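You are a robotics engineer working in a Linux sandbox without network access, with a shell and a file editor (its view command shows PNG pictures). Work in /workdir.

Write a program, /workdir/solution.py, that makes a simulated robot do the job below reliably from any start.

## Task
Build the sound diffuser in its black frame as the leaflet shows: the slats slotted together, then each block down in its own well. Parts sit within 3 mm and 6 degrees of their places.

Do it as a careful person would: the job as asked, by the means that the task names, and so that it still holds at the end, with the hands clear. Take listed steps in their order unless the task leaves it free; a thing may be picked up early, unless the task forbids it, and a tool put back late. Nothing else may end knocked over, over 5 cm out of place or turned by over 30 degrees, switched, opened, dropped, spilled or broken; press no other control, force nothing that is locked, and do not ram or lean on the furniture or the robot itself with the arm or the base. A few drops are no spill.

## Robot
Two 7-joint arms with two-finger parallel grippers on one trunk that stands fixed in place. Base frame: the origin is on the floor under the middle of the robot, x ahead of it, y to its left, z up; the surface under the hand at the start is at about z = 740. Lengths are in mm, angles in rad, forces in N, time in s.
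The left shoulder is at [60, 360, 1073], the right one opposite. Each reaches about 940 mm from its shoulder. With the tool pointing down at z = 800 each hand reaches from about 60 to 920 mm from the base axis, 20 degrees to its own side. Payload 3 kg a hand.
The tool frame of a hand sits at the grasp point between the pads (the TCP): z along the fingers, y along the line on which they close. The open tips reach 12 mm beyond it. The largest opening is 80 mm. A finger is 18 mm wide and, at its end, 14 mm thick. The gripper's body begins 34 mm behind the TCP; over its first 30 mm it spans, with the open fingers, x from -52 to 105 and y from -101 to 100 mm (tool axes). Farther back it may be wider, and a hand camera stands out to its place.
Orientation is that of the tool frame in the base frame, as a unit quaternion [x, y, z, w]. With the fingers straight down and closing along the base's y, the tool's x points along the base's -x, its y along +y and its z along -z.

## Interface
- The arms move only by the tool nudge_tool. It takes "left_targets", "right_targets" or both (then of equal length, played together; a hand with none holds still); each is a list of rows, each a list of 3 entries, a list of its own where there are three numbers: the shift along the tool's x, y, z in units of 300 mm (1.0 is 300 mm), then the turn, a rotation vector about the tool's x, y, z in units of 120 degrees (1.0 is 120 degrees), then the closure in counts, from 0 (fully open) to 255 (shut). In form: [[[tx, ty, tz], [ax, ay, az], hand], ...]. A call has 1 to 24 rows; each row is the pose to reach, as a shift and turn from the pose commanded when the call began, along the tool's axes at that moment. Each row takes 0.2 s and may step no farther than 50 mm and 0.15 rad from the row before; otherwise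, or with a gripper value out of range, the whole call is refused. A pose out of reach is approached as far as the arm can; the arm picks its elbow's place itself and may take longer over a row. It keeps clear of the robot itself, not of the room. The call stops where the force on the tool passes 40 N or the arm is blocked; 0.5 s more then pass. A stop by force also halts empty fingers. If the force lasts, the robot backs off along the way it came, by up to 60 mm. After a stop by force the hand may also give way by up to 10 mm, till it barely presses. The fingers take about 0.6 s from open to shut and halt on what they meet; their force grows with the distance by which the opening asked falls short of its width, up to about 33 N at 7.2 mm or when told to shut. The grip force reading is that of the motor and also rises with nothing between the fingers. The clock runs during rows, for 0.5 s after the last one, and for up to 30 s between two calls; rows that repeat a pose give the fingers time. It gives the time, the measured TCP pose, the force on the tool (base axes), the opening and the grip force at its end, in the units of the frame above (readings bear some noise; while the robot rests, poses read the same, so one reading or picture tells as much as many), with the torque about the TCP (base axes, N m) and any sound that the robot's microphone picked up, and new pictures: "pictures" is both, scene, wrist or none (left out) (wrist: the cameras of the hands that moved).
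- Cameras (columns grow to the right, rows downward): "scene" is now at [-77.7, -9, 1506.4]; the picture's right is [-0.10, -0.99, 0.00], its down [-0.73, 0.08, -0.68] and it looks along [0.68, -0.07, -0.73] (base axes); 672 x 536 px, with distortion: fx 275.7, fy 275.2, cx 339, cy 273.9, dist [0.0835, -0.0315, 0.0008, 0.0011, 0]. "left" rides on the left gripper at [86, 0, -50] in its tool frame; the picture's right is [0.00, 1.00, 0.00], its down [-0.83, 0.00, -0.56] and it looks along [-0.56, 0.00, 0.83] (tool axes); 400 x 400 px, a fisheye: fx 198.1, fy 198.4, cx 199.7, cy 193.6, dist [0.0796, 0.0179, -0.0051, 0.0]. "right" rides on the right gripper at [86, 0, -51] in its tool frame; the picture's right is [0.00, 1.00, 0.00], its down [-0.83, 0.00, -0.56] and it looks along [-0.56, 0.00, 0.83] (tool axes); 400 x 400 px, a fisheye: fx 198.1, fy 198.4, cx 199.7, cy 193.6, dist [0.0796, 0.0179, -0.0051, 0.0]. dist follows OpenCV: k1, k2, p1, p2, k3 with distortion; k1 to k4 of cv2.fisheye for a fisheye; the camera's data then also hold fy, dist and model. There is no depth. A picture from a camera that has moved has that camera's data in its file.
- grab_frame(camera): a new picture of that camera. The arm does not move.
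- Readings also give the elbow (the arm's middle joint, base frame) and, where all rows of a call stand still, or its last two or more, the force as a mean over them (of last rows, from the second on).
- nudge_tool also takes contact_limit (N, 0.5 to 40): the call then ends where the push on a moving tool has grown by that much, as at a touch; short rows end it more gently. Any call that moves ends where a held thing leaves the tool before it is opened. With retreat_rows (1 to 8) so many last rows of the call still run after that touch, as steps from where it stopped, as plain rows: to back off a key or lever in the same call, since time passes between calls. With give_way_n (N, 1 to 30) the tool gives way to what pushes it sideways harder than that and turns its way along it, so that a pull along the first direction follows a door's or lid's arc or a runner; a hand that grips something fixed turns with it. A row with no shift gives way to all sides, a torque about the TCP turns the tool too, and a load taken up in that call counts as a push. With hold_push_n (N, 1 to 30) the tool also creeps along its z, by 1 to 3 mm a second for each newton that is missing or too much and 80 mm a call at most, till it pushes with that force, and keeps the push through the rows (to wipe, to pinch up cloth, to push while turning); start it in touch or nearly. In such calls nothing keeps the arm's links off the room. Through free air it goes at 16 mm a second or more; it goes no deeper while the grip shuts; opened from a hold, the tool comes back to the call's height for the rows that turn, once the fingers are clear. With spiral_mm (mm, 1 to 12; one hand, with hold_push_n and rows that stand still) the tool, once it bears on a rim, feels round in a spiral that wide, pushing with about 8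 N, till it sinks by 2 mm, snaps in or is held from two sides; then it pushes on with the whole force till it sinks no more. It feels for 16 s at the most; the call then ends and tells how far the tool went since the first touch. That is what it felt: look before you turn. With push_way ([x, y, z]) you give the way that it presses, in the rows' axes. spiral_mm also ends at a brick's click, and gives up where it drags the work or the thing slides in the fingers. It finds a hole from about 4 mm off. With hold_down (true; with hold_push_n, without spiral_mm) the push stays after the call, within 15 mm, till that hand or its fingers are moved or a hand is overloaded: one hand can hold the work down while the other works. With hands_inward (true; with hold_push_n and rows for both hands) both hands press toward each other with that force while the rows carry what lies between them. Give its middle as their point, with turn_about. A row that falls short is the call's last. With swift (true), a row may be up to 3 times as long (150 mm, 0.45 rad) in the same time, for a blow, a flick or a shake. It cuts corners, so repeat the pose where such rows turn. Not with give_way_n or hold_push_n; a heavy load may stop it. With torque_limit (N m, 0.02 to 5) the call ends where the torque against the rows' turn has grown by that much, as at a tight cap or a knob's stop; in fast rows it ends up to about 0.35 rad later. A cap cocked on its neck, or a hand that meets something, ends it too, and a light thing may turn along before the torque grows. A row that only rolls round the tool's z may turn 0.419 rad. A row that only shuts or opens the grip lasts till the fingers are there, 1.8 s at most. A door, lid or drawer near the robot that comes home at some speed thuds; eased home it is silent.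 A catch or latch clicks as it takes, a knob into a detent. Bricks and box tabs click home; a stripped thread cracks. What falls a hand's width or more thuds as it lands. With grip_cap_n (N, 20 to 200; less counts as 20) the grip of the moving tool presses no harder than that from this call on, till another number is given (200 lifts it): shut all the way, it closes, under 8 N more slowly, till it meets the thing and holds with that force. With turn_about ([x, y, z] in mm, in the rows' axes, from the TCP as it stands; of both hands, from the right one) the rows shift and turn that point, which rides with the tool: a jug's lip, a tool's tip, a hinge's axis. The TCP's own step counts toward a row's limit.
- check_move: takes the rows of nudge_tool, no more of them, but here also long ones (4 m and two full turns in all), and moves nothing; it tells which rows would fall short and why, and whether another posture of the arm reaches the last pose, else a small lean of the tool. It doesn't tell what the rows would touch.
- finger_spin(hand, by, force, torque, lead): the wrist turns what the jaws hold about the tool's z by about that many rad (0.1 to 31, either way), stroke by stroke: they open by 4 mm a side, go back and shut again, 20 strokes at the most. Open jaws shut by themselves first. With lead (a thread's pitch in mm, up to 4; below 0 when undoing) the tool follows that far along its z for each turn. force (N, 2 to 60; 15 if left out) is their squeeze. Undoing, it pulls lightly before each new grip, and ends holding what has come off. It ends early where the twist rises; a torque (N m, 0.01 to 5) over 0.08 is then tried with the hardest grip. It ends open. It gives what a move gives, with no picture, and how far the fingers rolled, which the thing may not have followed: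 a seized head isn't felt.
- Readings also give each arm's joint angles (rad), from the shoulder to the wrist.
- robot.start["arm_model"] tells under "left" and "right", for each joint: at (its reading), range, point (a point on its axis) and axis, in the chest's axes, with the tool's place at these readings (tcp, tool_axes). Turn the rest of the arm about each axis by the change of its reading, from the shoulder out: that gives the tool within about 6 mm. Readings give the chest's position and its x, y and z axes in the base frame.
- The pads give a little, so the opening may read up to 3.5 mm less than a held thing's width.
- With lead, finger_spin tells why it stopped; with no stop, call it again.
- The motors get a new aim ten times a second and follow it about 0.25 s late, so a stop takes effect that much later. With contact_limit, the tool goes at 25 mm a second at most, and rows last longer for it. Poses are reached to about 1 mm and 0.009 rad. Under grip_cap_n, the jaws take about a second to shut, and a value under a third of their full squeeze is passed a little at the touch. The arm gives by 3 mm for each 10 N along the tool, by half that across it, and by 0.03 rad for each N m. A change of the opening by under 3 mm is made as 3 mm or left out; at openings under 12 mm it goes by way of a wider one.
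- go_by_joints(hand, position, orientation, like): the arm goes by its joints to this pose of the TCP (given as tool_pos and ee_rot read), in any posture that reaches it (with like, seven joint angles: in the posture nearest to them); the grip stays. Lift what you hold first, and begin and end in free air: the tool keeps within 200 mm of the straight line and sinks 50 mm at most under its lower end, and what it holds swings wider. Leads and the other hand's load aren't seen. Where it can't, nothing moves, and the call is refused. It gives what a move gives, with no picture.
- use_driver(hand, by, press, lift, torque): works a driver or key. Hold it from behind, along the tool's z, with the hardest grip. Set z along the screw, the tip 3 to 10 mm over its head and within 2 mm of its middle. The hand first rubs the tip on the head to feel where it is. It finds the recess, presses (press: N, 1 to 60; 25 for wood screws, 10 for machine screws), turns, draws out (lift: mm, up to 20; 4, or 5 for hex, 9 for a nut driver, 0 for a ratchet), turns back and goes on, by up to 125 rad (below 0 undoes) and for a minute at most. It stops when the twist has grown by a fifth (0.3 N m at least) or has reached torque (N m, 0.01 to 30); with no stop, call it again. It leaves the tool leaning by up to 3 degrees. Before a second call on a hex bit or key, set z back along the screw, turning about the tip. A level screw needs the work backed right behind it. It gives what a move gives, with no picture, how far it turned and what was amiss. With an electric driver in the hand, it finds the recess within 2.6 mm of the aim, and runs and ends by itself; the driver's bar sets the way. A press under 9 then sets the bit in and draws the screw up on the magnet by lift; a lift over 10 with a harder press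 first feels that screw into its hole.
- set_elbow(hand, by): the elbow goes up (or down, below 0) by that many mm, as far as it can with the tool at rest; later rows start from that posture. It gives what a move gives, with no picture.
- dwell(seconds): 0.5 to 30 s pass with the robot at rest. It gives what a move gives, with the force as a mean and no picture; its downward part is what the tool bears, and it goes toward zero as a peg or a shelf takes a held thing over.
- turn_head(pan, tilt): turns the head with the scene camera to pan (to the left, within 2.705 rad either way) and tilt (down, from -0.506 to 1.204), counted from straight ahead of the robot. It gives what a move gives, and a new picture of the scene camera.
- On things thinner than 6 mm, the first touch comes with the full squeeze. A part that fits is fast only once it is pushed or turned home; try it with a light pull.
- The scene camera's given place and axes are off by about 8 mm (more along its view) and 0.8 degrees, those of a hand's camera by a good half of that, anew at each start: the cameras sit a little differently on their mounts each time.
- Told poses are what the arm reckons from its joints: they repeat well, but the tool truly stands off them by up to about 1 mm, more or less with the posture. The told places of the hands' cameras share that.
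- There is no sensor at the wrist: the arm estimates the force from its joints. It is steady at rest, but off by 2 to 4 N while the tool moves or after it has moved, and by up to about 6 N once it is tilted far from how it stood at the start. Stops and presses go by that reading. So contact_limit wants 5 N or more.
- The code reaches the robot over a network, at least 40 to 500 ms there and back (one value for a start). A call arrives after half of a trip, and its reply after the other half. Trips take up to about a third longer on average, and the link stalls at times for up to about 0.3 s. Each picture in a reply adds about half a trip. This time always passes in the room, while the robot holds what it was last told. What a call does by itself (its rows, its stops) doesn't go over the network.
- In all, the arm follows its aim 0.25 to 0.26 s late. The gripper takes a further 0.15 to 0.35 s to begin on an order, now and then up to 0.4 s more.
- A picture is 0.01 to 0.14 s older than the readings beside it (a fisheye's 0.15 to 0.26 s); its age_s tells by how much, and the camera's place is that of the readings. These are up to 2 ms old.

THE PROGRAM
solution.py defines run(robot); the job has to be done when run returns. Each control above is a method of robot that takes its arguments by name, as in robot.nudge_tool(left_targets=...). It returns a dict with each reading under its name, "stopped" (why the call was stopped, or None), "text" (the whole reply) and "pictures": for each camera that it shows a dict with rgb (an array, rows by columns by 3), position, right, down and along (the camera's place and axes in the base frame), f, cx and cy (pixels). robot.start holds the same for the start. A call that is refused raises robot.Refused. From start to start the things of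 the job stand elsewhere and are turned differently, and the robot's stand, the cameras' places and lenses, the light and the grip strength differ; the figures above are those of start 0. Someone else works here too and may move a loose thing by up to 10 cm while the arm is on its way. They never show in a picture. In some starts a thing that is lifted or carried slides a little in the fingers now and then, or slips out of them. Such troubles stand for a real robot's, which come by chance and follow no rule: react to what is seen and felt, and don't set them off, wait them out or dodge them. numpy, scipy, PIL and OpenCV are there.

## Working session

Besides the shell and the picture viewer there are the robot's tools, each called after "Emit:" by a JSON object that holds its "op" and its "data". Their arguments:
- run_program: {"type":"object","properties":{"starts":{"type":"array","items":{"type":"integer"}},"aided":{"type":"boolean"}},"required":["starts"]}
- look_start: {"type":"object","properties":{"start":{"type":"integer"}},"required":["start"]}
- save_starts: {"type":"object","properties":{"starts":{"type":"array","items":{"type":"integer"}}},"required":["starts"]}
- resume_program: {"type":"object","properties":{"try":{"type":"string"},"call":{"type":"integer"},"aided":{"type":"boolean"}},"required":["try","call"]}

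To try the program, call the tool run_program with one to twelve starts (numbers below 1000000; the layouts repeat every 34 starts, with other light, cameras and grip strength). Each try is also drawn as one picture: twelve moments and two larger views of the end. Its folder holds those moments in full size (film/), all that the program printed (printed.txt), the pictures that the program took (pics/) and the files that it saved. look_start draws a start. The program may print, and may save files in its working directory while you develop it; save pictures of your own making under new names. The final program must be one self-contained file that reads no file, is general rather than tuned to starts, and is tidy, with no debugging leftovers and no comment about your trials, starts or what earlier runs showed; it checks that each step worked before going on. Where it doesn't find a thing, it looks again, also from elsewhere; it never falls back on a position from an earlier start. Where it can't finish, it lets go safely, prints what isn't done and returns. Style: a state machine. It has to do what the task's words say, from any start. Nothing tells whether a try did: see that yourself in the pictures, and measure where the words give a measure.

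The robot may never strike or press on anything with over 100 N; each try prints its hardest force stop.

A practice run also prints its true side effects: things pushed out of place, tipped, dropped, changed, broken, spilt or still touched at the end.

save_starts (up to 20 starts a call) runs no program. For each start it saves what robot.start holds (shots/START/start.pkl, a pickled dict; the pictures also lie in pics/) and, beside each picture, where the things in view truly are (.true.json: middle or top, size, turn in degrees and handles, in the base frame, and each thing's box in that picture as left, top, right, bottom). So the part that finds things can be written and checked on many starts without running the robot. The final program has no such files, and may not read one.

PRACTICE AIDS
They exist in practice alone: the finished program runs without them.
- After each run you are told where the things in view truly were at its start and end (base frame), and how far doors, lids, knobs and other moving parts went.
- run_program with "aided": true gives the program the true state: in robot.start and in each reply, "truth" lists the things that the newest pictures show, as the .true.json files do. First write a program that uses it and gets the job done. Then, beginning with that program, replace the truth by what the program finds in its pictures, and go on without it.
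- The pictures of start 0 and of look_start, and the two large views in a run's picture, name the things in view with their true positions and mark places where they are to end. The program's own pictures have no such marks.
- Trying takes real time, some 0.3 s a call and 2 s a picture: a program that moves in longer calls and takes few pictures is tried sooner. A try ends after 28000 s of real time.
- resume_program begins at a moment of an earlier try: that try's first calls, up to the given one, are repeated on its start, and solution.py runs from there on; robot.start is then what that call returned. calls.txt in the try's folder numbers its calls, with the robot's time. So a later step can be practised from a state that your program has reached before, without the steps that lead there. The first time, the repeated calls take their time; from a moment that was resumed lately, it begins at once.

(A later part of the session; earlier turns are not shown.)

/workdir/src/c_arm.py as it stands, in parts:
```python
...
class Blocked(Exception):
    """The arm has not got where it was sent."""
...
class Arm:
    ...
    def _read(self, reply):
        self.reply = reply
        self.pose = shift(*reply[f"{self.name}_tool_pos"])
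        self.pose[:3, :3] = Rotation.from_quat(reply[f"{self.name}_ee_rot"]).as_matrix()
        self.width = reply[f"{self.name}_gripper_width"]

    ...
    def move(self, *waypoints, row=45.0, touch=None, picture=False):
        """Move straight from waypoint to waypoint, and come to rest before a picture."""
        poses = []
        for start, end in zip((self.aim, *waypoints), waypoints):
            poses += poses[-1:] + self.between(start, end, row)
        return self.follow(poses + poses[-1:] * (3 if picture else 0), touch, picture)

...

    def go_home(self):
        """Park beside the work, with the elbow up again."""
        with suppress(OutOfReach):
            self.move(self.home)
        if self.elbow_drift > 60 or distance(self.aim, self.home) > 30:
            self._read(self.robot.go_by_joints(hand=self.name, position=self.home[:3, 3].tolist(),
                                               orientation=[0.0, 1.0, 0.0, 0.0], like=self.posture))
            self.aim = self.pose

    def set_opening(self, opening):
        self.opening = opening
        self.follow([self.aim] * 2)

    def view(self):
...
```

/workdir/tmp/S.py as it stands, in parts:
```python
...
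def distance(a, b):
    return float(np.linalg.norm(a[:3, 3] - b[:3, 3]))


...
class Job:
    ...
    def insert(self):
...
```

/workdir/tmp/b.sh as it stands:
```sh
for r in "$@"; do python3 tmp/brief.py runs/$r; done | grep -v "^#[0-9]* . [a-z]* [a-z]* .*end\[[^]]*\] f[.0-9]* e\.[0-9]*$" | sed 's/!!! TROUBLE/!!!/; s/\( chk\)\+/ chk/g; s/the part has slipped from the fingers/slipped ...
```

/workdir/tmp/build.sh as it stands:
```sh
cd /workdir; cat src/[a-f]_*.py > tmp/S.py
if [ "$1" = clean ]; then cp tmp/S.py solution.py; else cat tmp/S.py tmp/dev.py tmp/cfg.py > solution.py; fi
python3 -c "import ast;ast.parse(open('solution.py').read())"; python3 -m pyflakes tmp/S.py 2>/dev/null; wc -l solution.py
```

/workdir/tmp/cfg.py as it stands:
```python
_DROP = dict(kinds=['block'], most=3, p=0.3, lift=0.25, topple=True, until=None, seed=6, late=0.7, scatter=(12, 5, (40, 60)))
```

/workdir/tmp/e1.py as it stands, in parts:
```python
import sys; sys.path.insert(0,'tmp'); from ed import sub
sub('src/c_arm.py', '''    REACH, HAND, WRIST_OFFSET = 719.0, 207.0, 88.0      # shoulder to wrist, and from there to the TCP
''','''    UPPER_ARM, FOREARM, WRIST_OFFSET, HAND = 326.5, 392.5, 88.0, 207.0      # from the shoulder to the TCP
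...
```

Emit:
{"op": "resume_program", "data": {"try": "020_start69", "call": 496}}

```text
start 69: the program ran to its end; ended at 1389 s after 3 calls; force stops 0; side effects: diffuser block10 is still touched; picture: runs/024_start69/film.png
truly, at the start (base frame, mm): long slat middle [684.0, 155.0, 758.0], turned -90.0 degrees; long slat middle [720.0, 155.0, 758.0], turned -90.0 degrees; short slat middle [540.0, 155.0, 758.0], turned -90.0 degrees; short slat middle [576.0, 155.0, 758.0], turned -90.0 degrees; short slat middle [612.0, 155.0, 758.0], turned -90.0 degrees; short slat middle [648.0, 155.0, 758.0], turned -90.0 degrees; white wooden block middle [557.0, -463.0, 766.0], turned -91.0 degrees; white wooden block middle [559.0, -393.0, 766.0], turned -91.0 degrees; white wooden block middle [453.0, -299.0, 762.0], turned 76.0 degrees; white wooden block middle [627.0, -465.0, 766.0], turned -91.0 degrees; orange wooden block middle [629.0, -395.0, 776.0], turned -91.0 degrees; orange wooden block middle [631.0, -325.0, 776.0], turned -91.0 degrees; orange wooden block middle [697.0, -466.0, 776.0], turned -91.0 degrees; orange wooden block middle [699.0, -396.0, 776.0], turned -91.0 degrees; green wooden block middle [701.0, -326.0, 786.0], turned -91.0 degrees; green wooden block middle [767.0, -468.0, 786.0], turned -91.0 degrees
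truly, at the end (base frame, mm): long slat middle [632.0, -140.0, 772.0], turned -90.0 degrees; long slat middle [588.0, -140.0, 772.0], turned -90.0 degrees; short slat middle [610.0, -72.0, 772.0], turned 0.0 degrees; short slat middle [610.0, -118.0, 772.0], turned 0.0 degrees; short slat middle [610.0, -162.0, 772.0], turned 0.0 degrees; short slat middle [610.0, -207.0, 772.0], turned 180.0 degrees; white wooden block middle [654.0, -95.0, 780.0], turned -90.0 degrees; white wooden block middle [610.0, -229.0, 780.0], turned -90.0 degrees; white wooden block middle [566.0, -49.0, 780.0], turned 90.0 degrees; white wooden block middle [565.0, -140.0, 780.0], turned -90.0 degrees; orange wooden block middle [655.0, -185.0, 790.0], turned -90.0 degrees; orange wooden block middle [565.0, -230.0, 790.0], turned -90.0 degrees; orange wooden block middle [611.0, -50.0, 790.0], turned -90.0 degrees; orange wooden block middle [565.0, -95.0, 790.0], turned -91.0 degrees; green wooden block middle [656.0, -50.0, 800.0], turned -90.0 degrees; green wooden block middle [656.0, -230.0, 800.0], turned -90.0 degrees
the right arm falls short
moved [2.318, 0.117, -2.793, 2.985, -0.695, -0.571, 0.29] [467.8, -441.4, 958.9] 4
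JOINTS OK [-0.298, -0.562, 0.072, 2.756, 0.044, 0.946, -0.264] [400.5, -439.9, 1020.1] 13
```

```bash
cd /workdir; cat > tmp/e3.py <<'E'
import sys; sys.path.insert(0,'tmp'); from ed import sub
sub('src/c_arm.py','''    def go_home(self):
        """Park beside the work, with the elbow up again."""
        with suppress(OutOfReach):
            self.move(self.home)
        if self.elbow_drift > 60 or distance(self.aim, self.home) > 30:
            self._read(self.robot.go_by_joints(hand=self.name, position=self.home[:3, 3].tolist(),
                                               orientation=[0.0, 1.0, 0.0, 0.0], like=self.posture))
            self.aim = self.pose
''','''    def go_home(self):
        """Park beside the work, with the elbow up again. An arm that has wound itself up backs out first."""
        for tool in (self.home, self.aim):
            with suppress(OutOfReach):
                self.move(tool)
            with suppress(self.robot.Refused):
                if self.elbow_drift > 60 or distance(self.aim, self.home) > 30:
                    self._read(self.robot.go_by_joints(hand=self.name, position=self.home[:3, 3].tolist(),
                                                       orientation=[0.0, 1.0, 0.0, 0.0], like=self.posture))
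                    self.aim = self.pose
                return
        raise Blocked(f"the {self.name} arm finds no way home")
''')
E
python3 tmp/e3.py; echo "_DROP = dict(kinds=['slat'], most=2, p=0.45, lift=0.6, topple=False, until='white', seed=7, late=0.0, scatter=None)" > tmp/cfg.py; sh tmp/build.sh; cat tmp/o1.txt | cut -c1-200; pgrep -af t16
```

```text
1891 solution.py
27 (710, -140) l0 dx20 z9 th59 6s ! Lloo45^ Llo>o90s31w46 LloHo45 Lsh Lsh Lsh Lsh
17 (660, -90) l1 dx-15 z8 th67 6s ! Llo>s23 LloHo45 Lsh Lsh Lsh Lsh
22 (610, -40) l0 dx15 z8 th-67 7s ! Llow13 Llo>s23 LloHo90 Lsh Lsh Lsh Lsh
32 (610, 10) s4 dx0 z22 th11 6s ! Lsh Lsh
23 (710, 10) l0 dx9 z15 th62 76s ! Llo Llo>s28w35 LloHo45 Lsh Lsh Lsh Lsh
25 (660, -40) s2 dx8 z11 th-51 7s ! Lsh Lsh Lshw16 Lsh>s39w45 LshHo45
13 (610, 10) s2 dx15 z8 th-67 7s ! Lsh Lsh Lshw13 Lsh>s23 LshHo45
12 (610, -140) l0 dx-12 z9 th63 7s ! Llo Lsh>w13 Llo>s27w47 LloHo45 Lsh Lsh Lsh Rsh
3 (660, 60) s3 dx18 z11 th90 6s ! Lsh Lsh^ LshHo45
21 (610, -40) s2 dx-21 z3 th-90 7s ! Lsh Lsh Lsh Lsh> LshHo45
22 (610, -40) l0 dx15 z8 th-67 7s ! Llow13 Llo>s23 LloHo90 Lsh Lsh Lsh Lsh
27 (710, -140) l1 dx14 z8 th-66 6s ! Llo>o45s24 LloHo45 Lsh Lsh Lsh Lsh
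18 (610, -90) l1 dx17 z7 th-69 6s ! Llo>s21 LloHo45 Lsh Lsh Lsh Lsh
6 (660, -40) l1 dx8 z16 th51 6s ! Llo>s39w45 LloHo45 Lsh Lsh Lsh Lsh
10 (710, -90) s4 dx12 z9 th117 7s ! Lshw13 Lsh>s-27w47 LshHo45
26 (660, -40) s4 dx2 z21 th21 6s ! Lshw16^ Lsh
12 (610, -140) s3 dx-21 z8 th113 5s ! Lsh Lsh Lsh>s-23 LshHo45
22 (610, -40) l1 dx-14 z8 th66 7s ! Llo>s24 LloHo90 Lsh Lsh Lsh Lsh
15 (660, 10) l0 dx13 z8 th-64 7s ! Llow13 Llo>s26w38 LloH Lsh Lsh Lsh Lsh
2 (660, 10) s4 dx-24 z9 th117 6s ! Lsh Lsh>s-27w47 LshHo45
10 (710, -90) s4 dx-13 z8 th-116 6s ! Lsh Lsh>s-26w47 LshHo45
22 (610, -40) l0 dx-3 z21 th-33 6s ! Llo Llos33w27 Lsh Lsh Lsh Lsh
1 (610, -140) s3 dx20 z9 th58 6s ! Lsh Lsh^ Lsh>s32w46 LshHo45
6 (660, -40) s2 dx-19 z7 th71 6s ! Lsh Lsh Lsh Lsh>s19 LshHo45
28 (610, 10) l0 dx-14 z20 th-30 20s ! Llo Lbr> Lloo90s30w38 Lsh Lsh Lsh Lsh
```

Emit:
{"op": "run_program", "data": {"starts": [73,76,79,81,82,83]}}

```text
start 73: the program ran to its end; ended at 800 s after 228 calls; force stops 0; side effects: none; picture: runs/025_start73/film.png
truly, at the start (base frame, mm): long slat middle [684.0, 355.0, 758.0], turned -90.0 degrees; long slat middle [720.0, 355.0, 758.0], turned -90.0 degrees; short slat middle [540.0, 355.0, 758.0], turned -90.0 degrees; short slat middle [576.0, 355.0, 758.0], turned -90.0 degrees; short slat middle [612.0, 355.0, 758.0], turned -90.0 degrees; short slat middle [648.0, 355.0, 758.0], turned -90.0 degrees; white wooden block middle [555.0, -275.0, 766.0], turned -90.0 degrees; white wooden block middle [483.0, -85.0, 762.0], turned 4.0 degrees; white wooden block middle [402.0, -139.0, 762.0], turned 99.0 degrees; white wooden block middle [625.0, -275.0, 766.0], turned -90.0 degrees; orange wooden block middle [625.0, -205.0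, 776.0], turned -90.0 degrees; orange wooden block middle [625.0, -135.0, 776.0], turned -90.0 degrees; orange wooden block middle [695.0, -275.0, 776.0], turned -90.0 degrees; orange wooden block middle [695.0, -205.0, 776.0], turned -90.0 degrees; green wooden block middle [695.0, -135.0, 786.0], turned -90.0 degrees; green wooden block middle [765.0, -275.0, 786.0], turned -90.0 degrees
truly, at the end (base frame, mm): long slat middle [633.0, 60.0, 772.0], turned -90.0 degrees; long slat middle [588.0, 60.0, 772.0], turned -90.0 degrees; short slat middle [611.0, 127.0, 772.0], turned 0.0 degrees; short slat middle [611.0, 82.0, 772.0], turned 180.0 degrees; short slat middle [611.0, 38.0, 772.0], turned -180.0 degrees; short slat middle [470.0, 399.0, 754.0], turned -90.0 degrees; white wooden block middle [555.0, -275.0, 766.0], turned -90.0 degrees; white wooden block middle [483.0, -85.0, 762.0], turned 4.0 degrees; white wooden block middle [402.0, -139.0, 762.0], turned 99.0 degrees; white wooden block middle [625.0, -275.0, 766.0], turned -90.0 degrees; orange wooden block middle [625.0, -205.0, 776.0], turned -90.0 degrees; orange wooden block middle [625.0, -135.0, 776.0], turned -90.0 degrees; orange wooden block middle [695.0, -275.0, 776.0], turned -90.0 degrees; orange wooden block middle [695.0, -205.0, 776.0], turned -90.0 degrees; green wooden block middle [695.0, -135.0, 786.0], turned -90.0 degrees; green wooden block middle [765.0, -275.0, 786.0], turned -90.0 degrees
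Trouble: the part has slipped from the fingers.
Trouble: the part has slipped from the fingers.
Trouble: the short slat is not where it was set down.
Trouble: no way is seen to place a short slat.
Not done: short slat, column 4; white block, row 1, column 2; white block, row 2, column 5; white block, row 3, column 1; white block, row 3, column 3; orange block, row 1, column 4; orange block, row 2, column 1; orange block, row 3, column 2; orange block, row 3, column 5; green block, row 1, column 1; green block, row 1, column 5; green block, row 2, column 4; brown block, row 1, column 3; brown block, row 2, column 2; brown block, row 3, column 4.

start 76: the program ran to its end; ended at 987 s after 296 calls; force stops 1, the hardest at 40 N; side effects: none; picture: runs/025_start76/film.png
truly, at the start (base frame, mm): long slat middle [784.0, 255.0, 758.0], turned -90.0 degrees; long slat middle [820.0, 255.0, 758.0], turned -90.0 degrees; short slat middle [640.0, 255.0, 758.0], turned -90.0 degrees; short slat middle [676.0, 255.0, 758.0], turned -90.0 degrees; short slat middle [712.0, 255.0, 758.0], turned -90.0 degrees; short slat middle [748.0, 255.0, 758.0], turned -90.0 degrees; white wooden block middle [655.0, -375.0, 766.0], turned -90.0 degrees; white wooden block middle [514.0, -180.0, 762.0], turned -166.0 degrees; white wooden block middle [509.0, -245.0, 762.0], turned -114.0 degrees; white wooden block middle [725.0, -375.0, 766.0], turned -90.0 degrees; orange wooden block middle [725.0, -305.0, 776.0], turned -90.0 degrees; orange wooden block middle [725.0, -235.0, 776.0], turned -90.0 degrees; orange wooden block middle [795.0, -375.0, 776.0], turned -90.0 degrees; orange wooden block middle [795.0, -305.0, 776.0], turned -90.0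 degrees; green wooden block middle [795.0, -235.0, 786.0], turned -90.0 degrees; green wooden block middle [865.0, -375.0, 786.0], turned -90.0 degrees
truly, at the end (base frame, mm): long slat middle [688.0, -40.0, 772.0], turned 90.0 degrees; long slat middle [733.0, -40.0, 772.0], turned -90.0 degrees; short slat middle [710.0, 27.0, 772.0], turned -180.0 degrees; short slat middle [710.0, -18.0, 772.0], turned 0.0 degrees; short slat middle [711.0, -63.0, 772.0], turned 0.0 degrees; short slat middle [528.0, 461.0, 754.0], turned 0.0 degrees; white wooden block middle [655.0, -375.0, 766.0], turned -90.0 degrees; white wooden block middle [514.0, -180.0, 762.0], turned -166.0 degrees; white wooden block middle [509.0, -245.0, 762.0], turned -114.0 degrees; white wooden block middle [725.0, -375.0, 766.0], turned -90.0 degrees; orange wooden block middle [725.0, -305.0, 776.0], turned -90.0 degrees; orange wooden block middle [725.0, -235.0, 776.0], turned -90.0 degrees; orange wooden block middle [795.0, -375.0, 776.0], turned -90.0 degrees; orange wooden block middle [795.0, -305.0, 776.0], turned -90.0 degrees; green wooden block middle [795.0, -235.0, 786.0], turned -90.0 degrees; green wooden block middle [865.0, -375.0, 786.0], turned -90.0 degrees
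Trouble: the part has slipped from the fingers.
Trouble: the part has slipped from the fingers.
Trouble: the part has slipped from the fingers.
Trouble: no way is seen to place a short slat.
Not done: short slat, column 4; white block, row 1, column 2; white block, row 2, column 5; white block, row 3, column 1; white block, row 3, column 3; orange block, row 1, column 4; orange block, row 2, column 1; orange block, row 3, column 2; orange block, row 3, column 5; green block, row 1, column 1; green block, row 1, column 5; green block, row 2, column 4; brown block, row 1, column 3; brown block, row 2, column 2; brown block, row 3, column 4.

start 79: the program ran to its end; ended at 547 s after 193 calls; force stops 0; side effects: none; picture: runs/025_start79/film.png
truly, at the start (base frame, mm): long slat middle [684.0, 305.0, 758.0], turned -90.0 degrees; long slat middle [720.0, 305.0, 758.0], turned -90.0 degrees; short slat middle [540.0, 305.0, 758.0], turned -90.0 degrees; short slat middle [576.0, 305.0, 758.0], turned -90.0 degrees; short slat middle [612.0, 305.0, 758.0], turned -90.0 degrees; short slat middle [648.0, 305.0, 758.0], turned -90.0 degrees; white wooden block middle [555.0, -325.0, 766.0], turned -90.0 degrees; white wooden block middle [400.0, -119.0, 762.0], turned -106.0 degrees; white wooden block middle [469.0, -204.0, 762.0], turned 94.0 degrees; white wooden block middle [625.0, -325.0, 766.0], turned -90.0 degrees; orange wooden block middle [625.0, -255.0, 776.0], turned -90.0 degrees; orange wooden block middle [625.0, -185.0, 776.0], turned -90.0 degrees; orange wooden block middle [695.0, -325.0, 776.0], turned -90.0 degrees; orange wooden block middle [695.0, -255.0, 776.0], turned -90.0 degrees; green wooden block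 middle [695.0, -185.0, 786.0], turned -90.0 degrees; green wooden block middle [765.0, -325.0, 786.0], turned -90.0 degrees
truly, at the end (base frame, mm): long slat middle [633.0, 11.0, 772.0], turned -90.0 degrees; long slat middle [588.0, 11.0, 772.0], turned -90.0 degrees; short slat middle [611.0, -12.0, 772.0], turned -180.0 degrees; short slat middle [611.0, -57.0, 772.0], turned -180.0 degrees; short slat middle [610.0, 78.0, 772.0], turned -180.0 degrees; short slat middle [611.0, 33.0, 772.0], turned -180.0 degrees; white wooden block middle [555.0, -325.0, 766.0], turned -90.0 degrees; white wooden block middle [400.0, -119.0, 762.0], turned -106.0 degrees; white wooden block middle [469.0, -204.0, 762.0], turned 94.0 degrees; white wooden block middle [625.0, -325.0, 766.0], turned -90.0 degrees; orange wooden block middle [625.0, -255.0, 776.0], turned -90.0 degrees; orange wooden block middle [625.0, -185.0, 776.0], turned -90.0 degrees; orange wooden block middle [695.0, -325.0, 776.0], turned -90.0 degrees; orange wooden block middle [695.0, -255.0, 776.0], turned -90.0 degrees; green wooden block middle [695.0, -185.0, 786.0], turned -90.0 degrees; green wooden block middle [765.0, -325.0, 786.0], turned -90.0 degrees
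Trouble: the part has slipped from the fingers.
Trouble: the part has slipped from the fingers.
Not done: white block, row 1, column 2; white block, row 2, column 5; white block, row 3, column 1; white block, row 3, column 3; orange block, row 1, column 4; orange block, row 2, column 1; orange block, row 3, column 2; orange block, row 3, column 5; green block, row 1, column 1; green block, row 1, column 5; green block, row 2, column 4; brown block, row 1, column 3; brown block, row 2, column 2; brown block, row 3, column 4.

start 81: the program ran to its end; ended at 673 s after 226 calls; force stops 0; side effects: none; picture: runs/025_start81/film.png
truly, at the start (base frame, mm): long slat middle [684.0, 305.0, 758.0], turned -90.0 degrees; long slat middle [720.0, 305.0, 758.0], turned -90.0 degrees; short slat middle [540.0, 305.0, 758.0], turned -90.0 degrees; short slat middle [576.0, 305.0, 758.0], turned -90.0 degrees; short slat middle [612.0, 305.0, 758.0], turned -90.0 degrees; short slat middle [648.0, 305.0, 758.0], turned -90.0 degrees; white wooden block middle [559.0, -352.0, 766.0], turned -85.0 degrees; white wooden block middle [422.0, -167.0, 762.0], turned 69.0 degrees; white wooden block middle [561.0, -215.0, 766.0], turned 108.0 degrees; white wooden block middle [629.0, -347.0, 766.0], turned -85.0 degrees; orange wooden block middle [623.0, -277.0, 776.0], turned -85.0 degrees; orange wooden block middle [617.0, -207.0, 776.0], turned -85.0 degrees; orange wooden block middle [699.0, -341.0, 776.0], turned -85.0 degrees; orange wooden block middle [693.0, -271.0, 776.0], turned -85.0 degrees; green wooden block middle [687.0, -201.0, 786.0], turned -85.0 degrees; green wooden block middle [768.0, -335.0, 786.0], turned -85.0 degrees
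truly, at the end (base frame, mm): long slat middle [588.0, 10.0, 772.0], turned -90.0 degrees; long slat middle [633.0, 10.0, 772.0], turned -90.0 degrees; short slat middle [610.0, 78.0, 772.0], turned 180.0 degrees; short slat middle [610.0, 33.0, 772.0], turned 0.0 degrees; short slat middle [610.0, -12.0, 772.0], turned 0.0 degrees; short slat middle [610.0, -57.0, 772.0], turned 0.0 degrees; white wooden block middle [559.0, -352.0, 766.0], turned -85.0 degrees; white wooden block middle [422.0, -167.0, 762.0], turned 69.0 degrees; white wooden block middle [561.0, -215.0, 766.0], turned 108.0 degrees; white wooden block middle [629.0, -347.0, 766.0], turned -85.0 degrees; orange wooden block middle [623.0, -277.0, 776.0], turned -85.0 degrees; orange wooden block middle [617.0, -207.0, 776.0], turned -85.0 degrees; orange wooden block middle [699.0, -341.0, 776.0], turned -85.0 degrees; orange wooden block middle [693.0, -271.0, 776.0], turned -85.0 degrees; green wooden block middle [687.0, -201.0, 786.0], turned -85.0 degrees; green wooden block middle [768.0, -335.0, 786.0], turned -85.0 degrees
Trouble: the part has slipped from the fingers.
Trouble: the part has slipped from the fingers.
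Not done: white block, row 1, column 2; white block, row 2, column 5; white block, row 3, column 1; white block, row 3, column 3; orange block, row 1, column 4; orange block, row 2, column 1; orange block, row 3, column 2; orange block, row 3, column 5; green block, row 1, column 1; green block, row 1, column 5; green block, row 2, column 4; brown block, row 1, column 3; brown block, row 2, column 2; brown block, row 3, column 4.

start 82: the program ran to its end; ended at 679 s after 181 calls; force stops 0; side effects: none; picture: runs/025_start82/film.png
truly, at the start (base frame, mm): long slat middle [734.0, 205.0, 758.0], turned -90.0 degrees; long slat middle [770.0, 205.0, 758.0], turned -90.0 degrees; short slat middle [590.0, 205.0, 758.0], turned -90.0 degrees; short slat middle [626.0, 205.0, 758.0], turned -90.0 degrees; short slat middle [662.0, 205.0, 758.0], turned -90.0 degrees; short slat middle [698.0, 205.0, 758.0], turned -90.0 degrees; white wooden block middle [614.0, -427.0, 766.0], turned -90.0 degrees; white wooden block middle [616.0, -303.0, 766.0], turned -142.0 degrees; white wooden block middle [505.0, -347.0, 762.0], turned 120.0 degrees; white wooden block middle [684.0, -428.0, 766.0], turned -90.0 degrees; orange wooden block middle [684.0, -358.0, 776.0], turned -90.0 degrees; orange wooden block middle [685.0, -288.0, 776.0], turned -90.0 degrees; orange wooden block middle [754.0, -429.0, 776.0], turned -90.0 degrees; orange wooden block middle [754.0, -359.0, 776.0], turned -90.0 degrees; green wooden block middle [755.0, -289.0, 786.0], turned -90.0 degrees; green wooden block middle [824.0, -429.0, 786.0], turned -90.0 degrees
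truly, at the end (base frame, mm): long slat middle [448.0, 291.0, 742.0], turned -90.0 degrees; long slat middle [682.0, -90.0, 772.0], turned -90.0 degrees; short slat middle [589.0, 205.0, 758.0], turned -90.0 degrees; short slat middle [625.0, 205.0, 758.0], turned -90.0 degrees; short slat middle [661.0, 205.0, 758.0], turned -90.0 degrees; short slat middle [697.0, 205.0, 758.0], turned -90.0 degrees; white wooden block middle [614.0, -427.0, 766.0], turned -90.0 degrees; white wooden block middle [616.0, -303.0, 766.0], turned -142.0 degrees; white wooden block middle [505.0, -347.0, 762.0], turned 120.0 degrees; white wooden block middle [684.0, -428.0, 766.0], turned -90.0 degrees; orange wooden block middle [684.0, -358.0, 776.0], turned -90.0 degrees; orange wooden block middle [685.0, -288.0, 776.0], turned -90.0 degrees; orange wooden block middle [754.0, -429.0, 776.0], turned -90.0 degrees; orange wooden block middle [754.0, -359.0, 776.0], turned -90.0 degrees; green wooden block middle [755.0, -289.0, 786.0], turned -90.0 degrees; green wooden block middle [824.0, -429.0, 786.0], turned -90.0 degrees
Trouble: the part has slipped from the fingers.
Trouble: no way is seen to place a long slat.
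Trouble: no way is seen to place a long slat.
Not done: long slat, row 2; short slat, column 1; short slat, column 2; short slat, column 3; short slat, column 4; white block, row 1, column 2; white block, row 2, column 5; white block, row 3, column 1; white block, row 3, column 3; orange block, row 1, column 4; orange block, row 2, column 1; orange block, row 3, column 2; orange block, row 3, column 5; green block, row 1, column 1; green block, row 1, column 5; green block, row 2, column 4; brown block, row 1, column 3; brown block, row 2, column 2; brown block, row 3, column 4.

start 83: the program ran to its end; ended at 561 s after 187 calls; force stops 0; side effects: none; picture: runs/025_start83/film.png
truly, at the start (base frame, mm): long slat middle [734.0, 305.0, 758.0], turned -90.0 degrees; long slat middle [770.0, 305.0, 758.0], turned -90.0 degrees; short slat middle [590.0, 305.0, 758.0], turned -90.0 degrees; short slat middle [626.0, 305.0, 758.0], turned -90.0 degrees; short slat middle [662.0, 305.0, 758.0], turned -90.0 degrees; short slat middle [698.0, 305.0, 758.0], turned -90.0 degrees; white wooden block middle [613.0, -351.0, 766.0], turned -91.0 degrees; white wooden block middle [446.0, -168.0, 762.0], turned -137.0 degrees; white wooden block middle [520.0, -128.0, 762.0], turned -133.0 degrees; white wooden block middle [683.0, -352.0, 766.0], turned -91.0 degrees; orange wooden block middle [683.0, -282.0, 776.0], turned -91.0 degrees; orange wooden block middle [684.0, -212.0, 776.0], turned -91.0 degrees; orange wooden block middle [753.0, -353.0, 776.0], turned -91.0 degrees; orange wooden block middle [753.0, -283.0, 776.0], turned -91.0 degrees; green wooden block middle [754.0, -213.0, 786.0], turned -91.0 degrees; green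 wooden block middle [823.0, -354.0, 786.0], turned -91.0 degrees
truly, at the end (base frame, mm): long slat middle [683.0, 11.0, 772.0], turned -90.0 degrees; long slat middle [638.0, 10.0, 772.0], turned -90.0 degrees; short slat middle [660.0, 78.0, 772.0], turned 0.0 degrees; short slat middle [660.0, 33.0, 772.0], turned -180.0 degrees; short slat middle [660.0, -12.0, 772.0], turned -180.0 degrees; short slat middle [661.0, -57.0, 772.0], turned 0.0 degrees; white wooden block middle [613.0, -351.0, 766.0], turned -91.0 degrees; white wooden block middle [446.0, -168.0, 762.0], turned -137.0 degrees; white wooden block middle [520.0, -128.0, 762.0], turned -133.0 degrees; white wooden block middle [683.0, -352.0, 766.0], turned -91.0 degrees; orange wooden block middle [683.0, -282.0, 776.0], turned -91.0 degrees; orange wooden block middle [684.0, -212.0, 776.0], turned -91.0 degrees; orange wooden block middle [753.0, -353.0, 776.0], turned -91.0 degrees; orange wooden block middle [753.0, -283.0, 776.0], turned -91.0 degrees; green wooden block middle [754.0, -213.0, 786.0], turned -91.0 degrees; green wooden block middle [823.0, -354.0, 786.0], turned -91.0 degrees
Trouble: the part has slipped from the fingers.
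Trouble: the part has slipped from the fingers.
Not done: white block, row 1, column 2; white block, row 2, column 5; white block, row 3, column 1; white block, row 3, column 3; orange block, row 1, column 4; orange block, row 2, column 1; orange block, row 3, column 2; orange block, row 3, column 5; green block, row 1, column 1; green block, row 1, column 5; green block, row 2, column 4; brown block, row 1, column 3; brown block, row 2, column 2; brown block, row 3, column 4.
```

```bash
cd /workdir; sh tmp/b.sh 025_start73 025_start76 025_start82 025_start79 025_start81 025_start83 2>&1 | cut -c1-330
```

```text
runs/025_start73
 f.89 f.28 f.25 SURVEY f.71 miss{short slat: 2} J0.74+short slat [539.5 355.1 757.2][ 0. -0. 89.9] 0.74 J0.73+short slat [575.5 355.5 757. ][-0. 0. 89.9] 0.73
#35 L long slat r 1 l-0 y180: e.81 DROP [683.5, 355.9, 831.1] 
 #40 !!! slipped SURVEY f.66 miss{long slat: 1} J0.89+long slat [683. 355.2 756.7][-0. 0. 89.8] 0.89
#145 L short slat c 4 l-0 y0: e.8 DROP [638.1, 270.3, 894.5] 
 #150 !!! slipped SURVEY f.74 miss{short slat: 1} J0.71+short slat [657.8 338.5 750.3][ 82.7 0.1 111.7] 0.71
#168 L aside short slat l0 y180 o10: e.62 e.27 
 #181 !!! the short slat is not where it was set down SURVEY f.78 miss{short slat: 1} J0.17- J0.35- J0.21- J0.35- SURVEY f.82 miss{short slat: 1} J0.37- J0.41- J0.38- J0.19- 
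 #224 !!! no way is seen to place a short slat
runs/025_start76
 f.87 f.3 SURVEY f.75 miss{}
#35 L long slat r 1 l-10 y180: e.95 
 #40 !!! slipped SURVEY f.71 miss{long slat: 1} J0.84+long slat [767.5 258.4 750.9][-107.7 -0. 89.7] 0.84
#58 L long slat r 1 l-10 y180: e.89 DROP [731.3, -40.7, 895.6] 
 #63 !!! slipped SURVEY f.88 miss{long slat: 1, short slat: 1} J0.71+long slat [740.8 -8.6 780.6][ 0.4 -4.5 89.4] 0.71 J0.66+short slat [745.8 254.6 757. ][-5.5 -0.3 89.9] 0.79
#106 L aside short slat l-0 y0: e.91 DROP [746.8, 252.7, 852.5] 
 #113 !!! slipped SURVEY f.73 miss{short slat: 1} J0.83+short slat [746.1 254.6 757.1][-0. -0. 89.7] 0.89
#131 L aside short slat l-0 y0: e.93 e.77
#143 L aside long slat l0 y180 o10: e.55 SURVEY f.76 miss{long slat: 1, short slat: 1} J0.72+long slat [537.2 260.8 742.4][-90. 0. 89.4] 0.74 J0.1- J0.29- J0.18- J0.27- SURVEY f.65 miss{short slat: 1} J0.41- J0.19- J0.17-
#275 L short slat c 3 l-5 y0: e.89 g.72 f.87 g.75 f.8 end[ 0.2 0. -0.3] f.88 e.92 
 #293 !!! no way is seen to place a short slat
runs/025_start82
 f.84 f.28 SURVEY f.65 miss{short slat: 2} J0.73+short slat [588.8 203.7 757.4][-1.9 0.4 89.6] 0.74 J0.73+short slat [624.6 203.6 757.2][ 0. -0. 89.7] 0.74
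#36 L long slat r 1 l-5 y180: e.79 DROP [732.8, 203.6, 853.0] 
 #41 !!! slipped SURVEY f.69 miss{long slat: 1} J0.81+long slat [745. 202.4 752.4][118.7 0.2 89.6] 0.81
#75 L aside long slat l0 y180 o10: e.9 SURVEY f.67 miss{long slat: 1, short slat: 1} J0.68+short slat [447. 244.5 742.9][90. -0. 90.5] 0.68 J0.75- J0.11- J0.14- J0.11- SURVEY f.84 miss{long slat: 1, short slat: 1} J0.79+short slat
 #139 !!! no way is seen to place a long slat SURVEY f.74 miss{long slat: 1} J0.08- J0.03- J0.16- J0.12- SURVEY f.87 miss{long slat: 1} J0.36- J0.17- 
 #179 !!! no way is seen to place a long slat
runs/025_start79
 f.92 f.32 f.36 SURVEY f.77 miss{}
#49 L long slat r 2 l-0 y180: e.93 DROP [587.9, 7.8, 894.4] 
 #54 !!! slipped SURVEY f.88 miss{long slat: 1} J0.91+long slat [608. 51.5 781.2][ 0.8 -4.8 90.2] 0.91
#92 L short slat c 1 l-0 y180: e.93 DROP [562.2, 233.5, 894.6] 
 #97 !!! slipped SURVEY f.84 miss{short slat: 1} J0.89+short slat [551.8 260.2 756.4][-0. 0. 78.1] 0.89
#187 R white r 1 c 2 l-0 y90:
runs/025_start81
 f.91 f.3 SURVEY f.57 miss{orange: 1, green: 2} J0.75+orange block [ 693.6 -270. 774.8][ 0. -0. 5.6] 0.75 J0.89+green block [ 687.2 -199.8 783.9][-0. -0. 5.] 0.89 J0.76+green block [ 763.4 -263.4 783.6][-0. 0. 4.9] 0.76
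#40 L long slat r 1 l-0 y180: e.86 DROP [684.6, 306.4, 852.4] 
 #45 !!! slipped SURVEY f.58 miss{long slat: 1} J0.77+long slat [669.5 305.6 752.3][-123.5 -0. 90.2] 0.77
#79 L aside short slat l-0 y180: e.82 e.71
#91 L aside long slat l0 y0 o10: e.77 w25.9 DROP [669.2, 304.9, 831.4] 
 #97 !!! slipped SURVEY f.6 miss{long slat: 1} J0.87+long slat [689.6 304.2 754.9][-90. -0. 96.3] 0.87
#221 R white r 1 c 2 l-0 y90:
runs/025_start83
 f.9 f.35 f.32 SURVEY f.78 miss{}
#32 L long slat r 1 l-0 y180: e.93 DROP [683.7, 10.8, 894.0] 
 #37 !!! slipped SURVEY f.89 miss{long slat: 1} J0.8+long slat [694.8 79.5 783.3][ 0. -5.7 90.2] 0.80
#56 L long slat r 1 l-0 y180 o90: e.93 DROP [695.2, -10.2, 852.3] 
 #61 !!! slipped SURVEY f.88 miss{long slat: 1} J0.79+long slat [694.7 79.3 782.5][-0.3 -5.6 90. ] 0.83
#183 R white r 1 c 2 l-0 y0:
```

```bash
cd /workdir; cat src/b_vision.py; sed -n '/#168/,/#224/p' runs/025_start73/log.txt | cut -c1-220 | grep -v "block" | head -60
```

```text
# ---------------------------------------------------------------------------------------------
# Pictures
# ---------------------------------------------------------------------------------------------

# Colours relative to the table top: log(red / green) and log(blue / green) with their spreads,
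# and the range of the log brightness.
COLOURS = {"wood": (0.01, -0.03, 0.04, 0.06, -1.3, 0.6),
           "white": (-0.075, 0.10, 0.025, 0.04, -0.75, 0.6),
           "grey": (-0.13, 0.25, 0.035, 0.05, -0.4, 0.7),
           "black": (-0.13, 0.26, 0.04, 0.06, -2.8, -0.65),
           "orange": (0.44, -0.39, 0.09, 0.12, -1.6, 0.2),
           "green": (-0.52, -0.07, 0.14, 0.11, -2.0, -0.2),
           "brown": (0.16, 0.02, 0.06, 0.07, -2.0, -0.5),
           "yellow": (0.10, -0.85, 0.08, 0.25, -1.0, 0.3)}
# What a colour may pass for on a side face, which is lit by its surroundings.
SHADED = {"white": (("wood", 0.7),), "wood": (("brown", 0.4),)}
TABLE_RGB = np.array([170.0, 148.0, 113.0], np.float32)
NOISE_FLOOR = 10.0


def log_colour(rgb):
    logs = np.log(np.maximum(rgb, 0) + NOISE_FLOOR)
    return np.stack([logs[..., 0] - logs[..., 1], logs[..., 2] - logs[..., 1], logs.mean(-1)], -1)


def colour_shares(rgb):
    """For each colour, the probability that a pixel has it."""
    u, v, light = np.moveaxis(log_colour(cv2.GaussianBlur(rgb, (0, 0), 0.7)) - log_colour(TABLE_RGB), -1, 0)
    odds = {}
    for name, (u0, v0, du, dv, darkest, brightest) in COLOURS.items():
        beyond = (light - np.clip(light, darkest, brightest)) / 0.08
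        odds[name] = (1 + (((u - u0) / du) ** 2 + ((v - v0) / dv) ** 2 + beyond ** 2) / 8) ** -5
    total = sum(odds.values()) + 1e-4
    return {name: (value / total).astype(np.float32) for name, value in odds.items()}


def sample(image, pixels):
    """The image's values at pixels (... x 2), and 0 beyond its border."""
    flat = pixels.reshape(-1, 2).astype(np.float32)
    padded = np.resize(flat, (len(flat) // 1024 + 1, 1024, 2))
    values = cv2.remap(image, padded, None, cv2.INTER_LINEAR).reshape(-1, *image.shape[2:])
    return values[:len(flat)].reshape(pixels.shape[:-1] + image.shape[2:])


class Camera:
    """A hand's camera. Its mount leads from its told pose to its true one."""

    def __init__(self):
        self.mount, self.table_colours = np.eye(4), []

    def balanced(self, rgb, clear):
        """The picture, scaled so that the table top has its standard colour."""
        pixels = cv2.blur(rgb, (3, 3))[::3, ::3][clear[::3, ::3] > 0]
        tints, lit = log_colour(pixels)[:, :2], pixels.mean(1) > 60
        table = np.median(self.table_colours, 0) if self.table_colours else TABLE_RGB
        for spread in (0.05, 0.04) if self.table_colours else (0.12, 0.09, 0.07, 0.05, 0.04, 0.04):
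            weights = lit * np.exp(-0.5 * (((tints - log_colour(table)[:2]) / [0.6 * spread, spread]) ** 2).sum(1))
            table = (weights @ pixels + table) / (weights.sum() + 1)
        self.table_colours.append(table * TABLE_RGB.mean() / table.mean())
        gain = TABLE_RGB / np.median(self.table_colours, 0) * TABLE_RGB.mean() / table.mean()
        return rgb * gain.astype(np.float32)


class View:
    """A fisheye picture of a hand's camera, taken with the tool at rest."""

    def __init__(self, picture, camera, tool, opening):
        self.camera, self.tool = camera, tool
        self.told = shift(*picture["position"])
        self.told[:3, :3] = Rotation.from_matrix(
            np.array([picture["right"], picture["down"], picture["along"]]).T).as_matrix()
        self.focal = np.array([picture["f"], picture["fy"]])
        self.centre = np.array([picture["cx"], picture["cy"]])
        self.lens = np.array(picture["dist"], float)
        self.clear = self._clear_pixels(picture["rgb"], opening)
        self.rgb = camera.balanced(picture["rgb"].astype(np.float32), self.clear)
        self.shares = colour_shares(self.rgb)

    @property
    def pose(self):
        return self.told @ self.camera.mount

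    def project(self, points):
        local = carry(inverse(self.pose), points)
        radius = np.hypot(local[..., 0], local[..., 1]) + 1e-9
        theta = np.minimum(np.arctan2(radius, local[..., 2]), 1.5)
        bent = theta * (1 + theta ** 2 * np.polyval(self.lens[::-1], theta ** 2))
        return local[..., :2] * (bent / radius)[..., None] * self.focal + self.centre

    def _clear_pixels(self, rgb, opening):
        """1 where the picture shows neither the hand itself nor the rim of the lens."""
        height, width = rgb.shape[:2]
        grid = np.stack(np.meshgrid(np.arange(1.5, width, 4), np.arange(1.5, height, 4)), -1)
        bent = (grid - self.centre) / self.focal
        thetas = np.linspace(0, 1.5, 100)
        theta = np.interp(np.linalg.norm(bent, axis=-1),
                          thetas * (1 + thetas ** 2 * np.polyval(self.lens[::-1], thetas ** 2)), thetas)
        rays = np.dstack([unit(bent) * np.sin(theta)[..., None], np.cos(theta)]).reshape(-1, 3)
        in_tool = inverse(self.tool) @ self.pose
        covered = crosses(in_tool[:3, 3], carry(in_tool, 300 * rays), hand_boxes(opening)[:9], margin=1.0)
        clear = cv2.resize((~covered).reshape(grid.shape[:2]).astype(np.uint8), (width, height),
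                           interpolation=cv2.INTER_NEAREST)
        columns, rows = np.meshgrid(np.arange(width), np.arange(height))
        clear &= np.hypot(columns - self.centre[0], rows - self.centre[1]) < 0.59 * width
        return cv2.erode(clear, np.ones((5, 5), np.uint8), borderValue=0).astype(np.float32)

    def sees(self, body, points, others):
        """Which of these points of the body are in plain sight?"""
        seen = sample(self.clear, self.project(points)) > 0.5
        for other in [body] + [o for o in others if o is not body]:
            if seen.any():
                back = inverse(other.pose)
                boxes = other.shape.boxes if other is body or other.kind == "frame" else other.shape.hull
                margin = -0.1 if other is body else -0.6 if other.kind == "frame" or other.is_slat else 1.0
                seen[seen] = ~crosses(carry(back, self.pose[:3, 3]), carry(back, points[seen]), boxes, margin)
        return seen


# ---------------------------------------------------------------------------------------------
# Fitting models to pictures
# ---------------------------------------------------------------------------------------------

class Matches:
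    """The edge samples of a body that a view shows, each with the picture's best edge near it."""

    def __init__(self, view, body, others, reach):
        self.view, self.body = view, body
        point = carry(body.pose, body.shape.edges[0])
        tangent, first, second, over_first, over_second = body.shape.edges[1:] @ body.pose[:3, :3].T
        to_eye = view.pose[:3, 3] - point
        faces_eye = np.array([(to_eye * first).sum(1) > 0, (to_eye * second).sum(1) > 0])
        pixel = view.project(point)
        along = view.project(point + 0.5 * tangent) - pixel
        across = unit(along)[:, ::-1] * [1, -1]
        across *= np.sign(((view.project(point + first + second) - pixel) * across).sum(1))[:, None]
        face_widths = [np.abs(((view.project(point + over) - pixel) * across).sum(1))
                       for over in (over_first, over_second)]
        crease = faces_eye.all(0)
        keep = faces_eye.any(0) & ~(crease & (np.minimum(*face_widths) < 3.0))
        keep &= np.abs((unit(to_eye) * tangent).sum(1)) < 0.97
        keep[keep] = view.sees(body, point[keep], others)

        self.points, self.across, self.crease = body.shape.edges[0][keep], across[keep], crease[keep]
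        self.crosswise = body.shape.edges[1][keep, 0] == 0
        # Edges seen end-on have little say, and so have light sides, which fade into their shadow.
        faded = (np.maximum(first, second)[keep, 2] < 0.5) & (body.shape.colour in SHADED)
        self.votes = np.linalg.norm(np.cross(unit(to_eye), tangent), axis=1)[keep] * np.where(faded, 0.4, 1)
        self.scale = view.focal[0] / np.linalg.norm(to_eye[keep], axis=1)            # pixels per mm
        self.offsets, self.strengths = self._search(pixel[keep], unit(along[keep]), reach)
        self.targets = pixel[keep] + self.across * self.offsets[:, None]
        self.weights = np.clip(self.strengths / 0.45, 0, 1) ** 2 * np.clip(self.scale, 0.4, 1.5)

    def _search(self, pixel, along, reach):
        """Offset and strength of the best edge across each sample. It has the body's colour inside."""
        offsets = np.arange(-reach - 2.5, reach + 2.6, 0.5)
        line = pixel[:, None] + self.across[:, None] * offsets[None, :, None]
        band = line[None] + along[None, :, None] * np.arange(-1.0, 1.1)[:, None, None, None]
        rgb = sample(self.view.rgb, band).mean(0)
        colour = self.body.shape.colour
        own = sum(weight * sample(self.view.shares[name], band).mean(0)
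                  for name, weight in ((colour, 1), *SHADED.get(colour, ())))
        clear = sample(self.view.clear, line)[:, 4:-4]
        rise = np.linalg.norm(rgb[:, 6:-2] - rgb[:, 2:-6], axis=2)
        contrast = rise / (np.linalg.norm(rgb[:, 4:-4], axis=2) + 40)
        inside, outside = own[:, :-8], own[:, 8:]
        fitting = np.where(self.crease[:, None], np.minimum(inside, outside),
                           inside * (1 + 0.6 * np.maximum(inside - outside, 0)))
        strength = (np.sqrt(contrast) * (0.15 + fitting) * clear)[:, 1:-1]
        before, at, after = rise[:, :-2], rise[:, 1:-1], rise[:, 2:]
        strength *= (at >= before) & (at > after)
        offsets = offsets[5:-5]
        best = np.arange(len(pixel)), (strength * np.exp(-(offsets / reach) ** 2)).argmax(1)
        refined = (before - after)[best] / np.minimum(2 * (before - 2 * at + after)[best], -1e-6)
        return offsets[best[1]] + 0.5 * np.clip(refined, -0.5, 0.5), strength[best]

    def errors(self):
        pixel = self.view.project(carry(self.body.pose, self.points))
        return ((pixel - self.targets) * self.across).sum(1)

    def agreeing(self):
        """Which samples have a real edge where the model says? The table's grain is none for a slat."""
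        faintest = 0.32 if self.body.is_slat else 0.2
        return (self.strengths > faintest) & (np.abs(self.errors()) < np.maximum(1.0, 0.6 * self.scale))


def fit(views, bodies, others, place, spreads, reaches):
    """Move things by place(x) until the bodies' edges lie on those of the views.

    spreads are the standard deviations of x beforehand, and reaches the distances in pixels within
    which edges are sought, round by round. Gives the last matches.
    """
    spreads = np.asarray(spreads, float)
    x = np.zeros(len(spreads))                      # in units of the spreads
    for reach in reaches:
        place(x * spreads)
        matches = [Matches(view, body, others, reach) for view in views for body in bodies]
        weights = np.concatenate([m.weights for m in matches])

        def errors(at):
            place(at * spreads)
            return np.concatenate([m.errors() for m in matches])

        error = errors(x)
        slopes = np.array([(errors(x + 0.01 * e) - error) / 0.01 for e in np.eye(len(x))]).T
        change = np.zeros(len(x))
        for tolerance in np.geomspace(reach, max(reach / 5, 0.5), 6):
            trust = weights / (1 + ((error + slopes @ change) / tolerance) ** 2) ** 2
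            known = slopes.T @ (slopes * trust[:, None]) + np.eye(len(x))
            change = -np.linalg.solve(known, slopes.T @ (trust * error) + x)
        x += change
    place(x * spreads)
    return matches


def support(matches):
    """The share of the edge samples that the pictures bear out."""
    votes, agreeing = np.hstack([(m.votes, m.agreeing()) for m in matches])
    return votes @ agreeing / (votes.sum() + 5)


def crosswise_support(matches):
    """The same for ends and slots, which tell a slat from any other long edge."""
    votes, agreeing = np.hstack([(m.votes * m.crosswise, m.agreeing()) for m in matches])
    return (votes @ agreeing + 6) / (votes.sum() + 6)


def adjust(views, bodies, others, spreads, reaches, axes=None):
    """Fit bodies that move as one, along and about the given axes. Gives the matches."""
    axes = shift(*bodies[0].pose[:3, 3]) if axes is None else axes
    in_axes = [inverse(axes) @ body.pose for body in bodies]

    def place(x):
        moved = axes @ step(x)
        for body, pose in zip(bodies, in_axes):
            body.pose = moved @ pose

    return fit(views, bodies, others, place, spreads, reaches)


def nearest(views, body):
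    """Up to three views that show the body best."""
    nearness = [sample(view.clear, view.project(body.corners)).mean() / distance(body.pose, view.pose)
                for view in views]
    return [views[i] for i in np.argsort(nearness)[::-1][:3] if nearness[i] >= 0.55 * max(nearness)]


def coverage(views, body, others):
    """The share of the body's visible faces that shows its colour, and the share that is visible."""
    point, normal = carry(body.pose, body.shape.faces[0]), body.shape.faces[1] @ body.pose[:3, :3].T
    coloured = seen = facing = 1e-9
    for view in views:
        weights = np.maximum((unit(view.pose[:3, 3] - point) * normal).sum(1) - 0.15, 0)
        if body.shape.colour in SHADED:
            weights *= np.maximum(normal[:, 2], 0.05)
        facing += weights.sum()
        weights *= view.sees(body, point, others)
        seen += weights.sum()
        coloured += weights @ sample(view.shares[body.shape.colour], view.project(point))
    return coloured / seen, seen / facing


# ---------------------------------------------------------------------------------------------
# Finding things anywhere
# ---------------------------------------------------------------------------------------------

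class Plan:
    """What the views show on a level plane, as square maps with x down the rows and y across."""
    CELL = 1.6

    def __init__(self, views, middle, radius, height):
        self.views, self.middle = views, np.asarray(middle, float)
        self.half = int(radius / self.CELL)
        ticks = np.arange(-self.half, self.half + 1) * self.CELL
        x, y = np.meshgrid(self.middle[0] + ticks, self.middle[1] + ticks, indexing="ij")
        points = np.stack([x, y, np.full_like(x, height)], -1)
        self.pixels = [view.project(points) for view in views]
        self.weights = []
        for view, pixels in zip(views, self.pixels):
            steepness = np.maximum(unit(view.pose[:3, 3] - points)[..., 2], 0)
            self.weights.append(sample(view.clear, pixels) * steepness.astype(np.float32) ** 4)
        self.total = sum(self.weights) + 0.005

    def _mean(self, maps):
        return sum(m * w for m, w in zip(maps, self.weights)) / self.total

    def share(self, colour):
        return self._mean(sample(v.shares[colour], p) for v, p in zip(self.views, self.pixels))

    def edges(self):
        """The edges' strength (0 to 1) times cosine and sine of twice their normal's angle."""
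        cosines, sines = [], []
        for view, pixels in zip(self.views, self.pixels):
            image = cv2.GaussianBlur(log_colour(sample(view.rgb, pixels)), (0, 0), 0.7)
            dx, dy = np.gradient(image, self.CELL, axis=(0, 1))
            strength = (dx * dx + dy * dy).sum(2) + 0.02 ** 2
            cosines.append((dx * dx - dy * dy).sum(2) / strength)
            sines.append((2 * dx * dy).sum(2) / strength)
        return self._mean(cosines), self._mean(sines)

    def rectangles(self, colour, length, width, count):
        """The best rectangles of this size and colour, as score, x, y and yaw."""
        own, (cosine, sine) = self.share(colour), self.edges()
        rows, columns = max(round(length / self.CELL), 1), max(round(width / self.CELL), 1)
        period = np.pi / 2 if length == width else np.pi
        found = []
        for yaw in np.linspace(0, period, int(period * length / 5), endpoint=False):
            matrix = cv2.getRotationMatrix2D((self.half, self.half), np.degrees(yaw), 1)

            def turned(image):
                return cv2.warpAffine(image.astype(np.float32), matrix, image.shape,
                                      flags=cv2.INTER_LINEAR | cv2.WARP_INVERSE_MAP)

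            def weaker(image, dx, dy):
                return np.minimum(*[cv2.warpAffine(image, np.float32([[1, 0, s * dy], [0, 1, s * dx]]), image.shape)
                                    for s in (-0.5 / self.CELL, 0.5 / self.CELL)])

            edge = turned(cosine * np.cos(2 * yaw) + sine * np.sin(2 * yaw))
            ends = weaker(cv2.blur(edge, (columns | 1, 1)), length, 0)
            sides = weaker(cv2.blur(-edge, (1, rows | 1)), 0, width)
            end_share = max(width / (length + width), 0.15)
            score = (np.maximum(end_share * ends + (1 - end_share) * sides, 0)
                     * cv2.blur(turned(own), (max(columns - 2, 1) | 1, (rows - 2) | 1)))
            for row, column in np.argwhere((score == cv2.dilate(score, np.ones((7, 7)))) & (score > 0.12)):
                offset = turn(z=yaw)[:2, :2] @ [row - self.half, column - self.half] * self.CELL
                found.append((float(score[row, column]), *(self.middle + offset), yaw))
        best = []
        for one in sorted(found, reverse=True):
            spots = [turn(z=-yaw)[:2, :2] @ [one[1] - x, one[2] - y] for _, x, y, yaw in best]
            if all(abs(a) > 0.4 * length or abs(b) > max(0.4 * width, 6) for a, b in spots):
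                best.append(one)
                if len(best) == count:
                    break
        return best


#168 t547 LOOK_CLOSER
#168 t547 PLAN
== left aside short slat from [657.8 338.5 750.3][ 82.7   0.1 111.7] to [470.5 399.9 742.5][90.  0. 90.] grip [ 0. 10.  0.][ 90.   0. 180.] cost 6.0 open 48 slant 7
#169 t547 APPROACH
   examine short slat 0.62 moved [-0.2  0.3  0.1][ 0.  -0.1 -0. ]
#170 t553 GRASP
   touch 7 STOP short of end [0.1 1.2 2.9] F [-0.3, -1.1, 1.7] T [0.42, -0.02, 0.16]
   width 4.5
#174 t563 CARRY
#176 t568 SET_DOWN
   touch 8 free short of end [-0.2  0.3  0.2] F [-0.3, 0.1, 2.6] T [0.0, -0.28, 0.1]
   touch 6 STOP short of end [-0.1  0.6  4.1] F [0.7, -0.5, 2.2] T [0.17, 0.04, 0.2]
#179 t576 RELEASE
#181 t581 CHECK
   examine short slat 0.27 moved [-2.1  0.  -2.8][-0.  -1.3  0. ]
!!! TROUBLE the short slat is not where it was set down
#181 t581 RECOVER
   joints left [-34.0, 324.9, 1383.9]
#183 t586 SURVEY
   frame 0.78 [610.7  59.8 740. ][ 0.  0. -0.]
   parts 
      missing {'short slat': 1}
   cpu 34
#192 t614 LOOK_CLOSER
   guess short slat [ 262.2 -104.4  758. ][ 0.  -0.  90.2] 0.48 of 39
   judged 0.17 [] missing {'short slat': 1}
#194 t652 LOOK_CLOSER
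   guess short slat [692.3 126.8 758. ][ 0.  -0.  89.9] 0.43 of 37
   judged 0.35 [] missing {'short slat': 1}
#197 t665 LOOK_CLOSER
   guess short slat [260.1 181.5 754. ][ 0.   0.  90.2] 0.42 of 32
   judged 0.21 [] missing {'short slat': 1}
#199 t674 LOOK_CLOSER
   guess short slat [693.9  40.5 753.9][-0.   0.  90.8] 0.41 of 30
   judged 0.35 [] missing {'short slat': 1}
#201 t682 LOOK_CLOSER
#201 t682 SURVEY
   frame 0.82 [610.8  59.6 739.4][ 0.   0.  -0.1]
   parts 
      missing {'short slat': 1}
   cpu 48
#214 t726 LOOK_CLOSER
   joints right [-57.9, -487.0, 1350.1]
   guess short slat [690.2  12.7 759. ][ 0.  -0.  90.1] 0.48 of 11
   judged 0.37 [] missing {'short slat': 1}
#218 t768 LOOK_CLOSER
   guess short slat [690.2  96.1 758.6][-0.  0. 90.] 0.41 of 9
   judged 0.41 [] missing {'short slat': 1}
#220 t777 LOOK_CLOSER
   guess short slat [469.8 399.7 752.7][-0.  0. 90.] 0.38 of 5
   judged 0.38 [] missing {'short slat': 1}
#222 t786 LOOK_CLOSER
   guess short slat [516.6  56.  850.2][-9.2 -2.4 90.3] 0.35 of 2
   judged 0.19 [] missing {'short slat': 1}
#224 t794 LOOK_CLOSER
```

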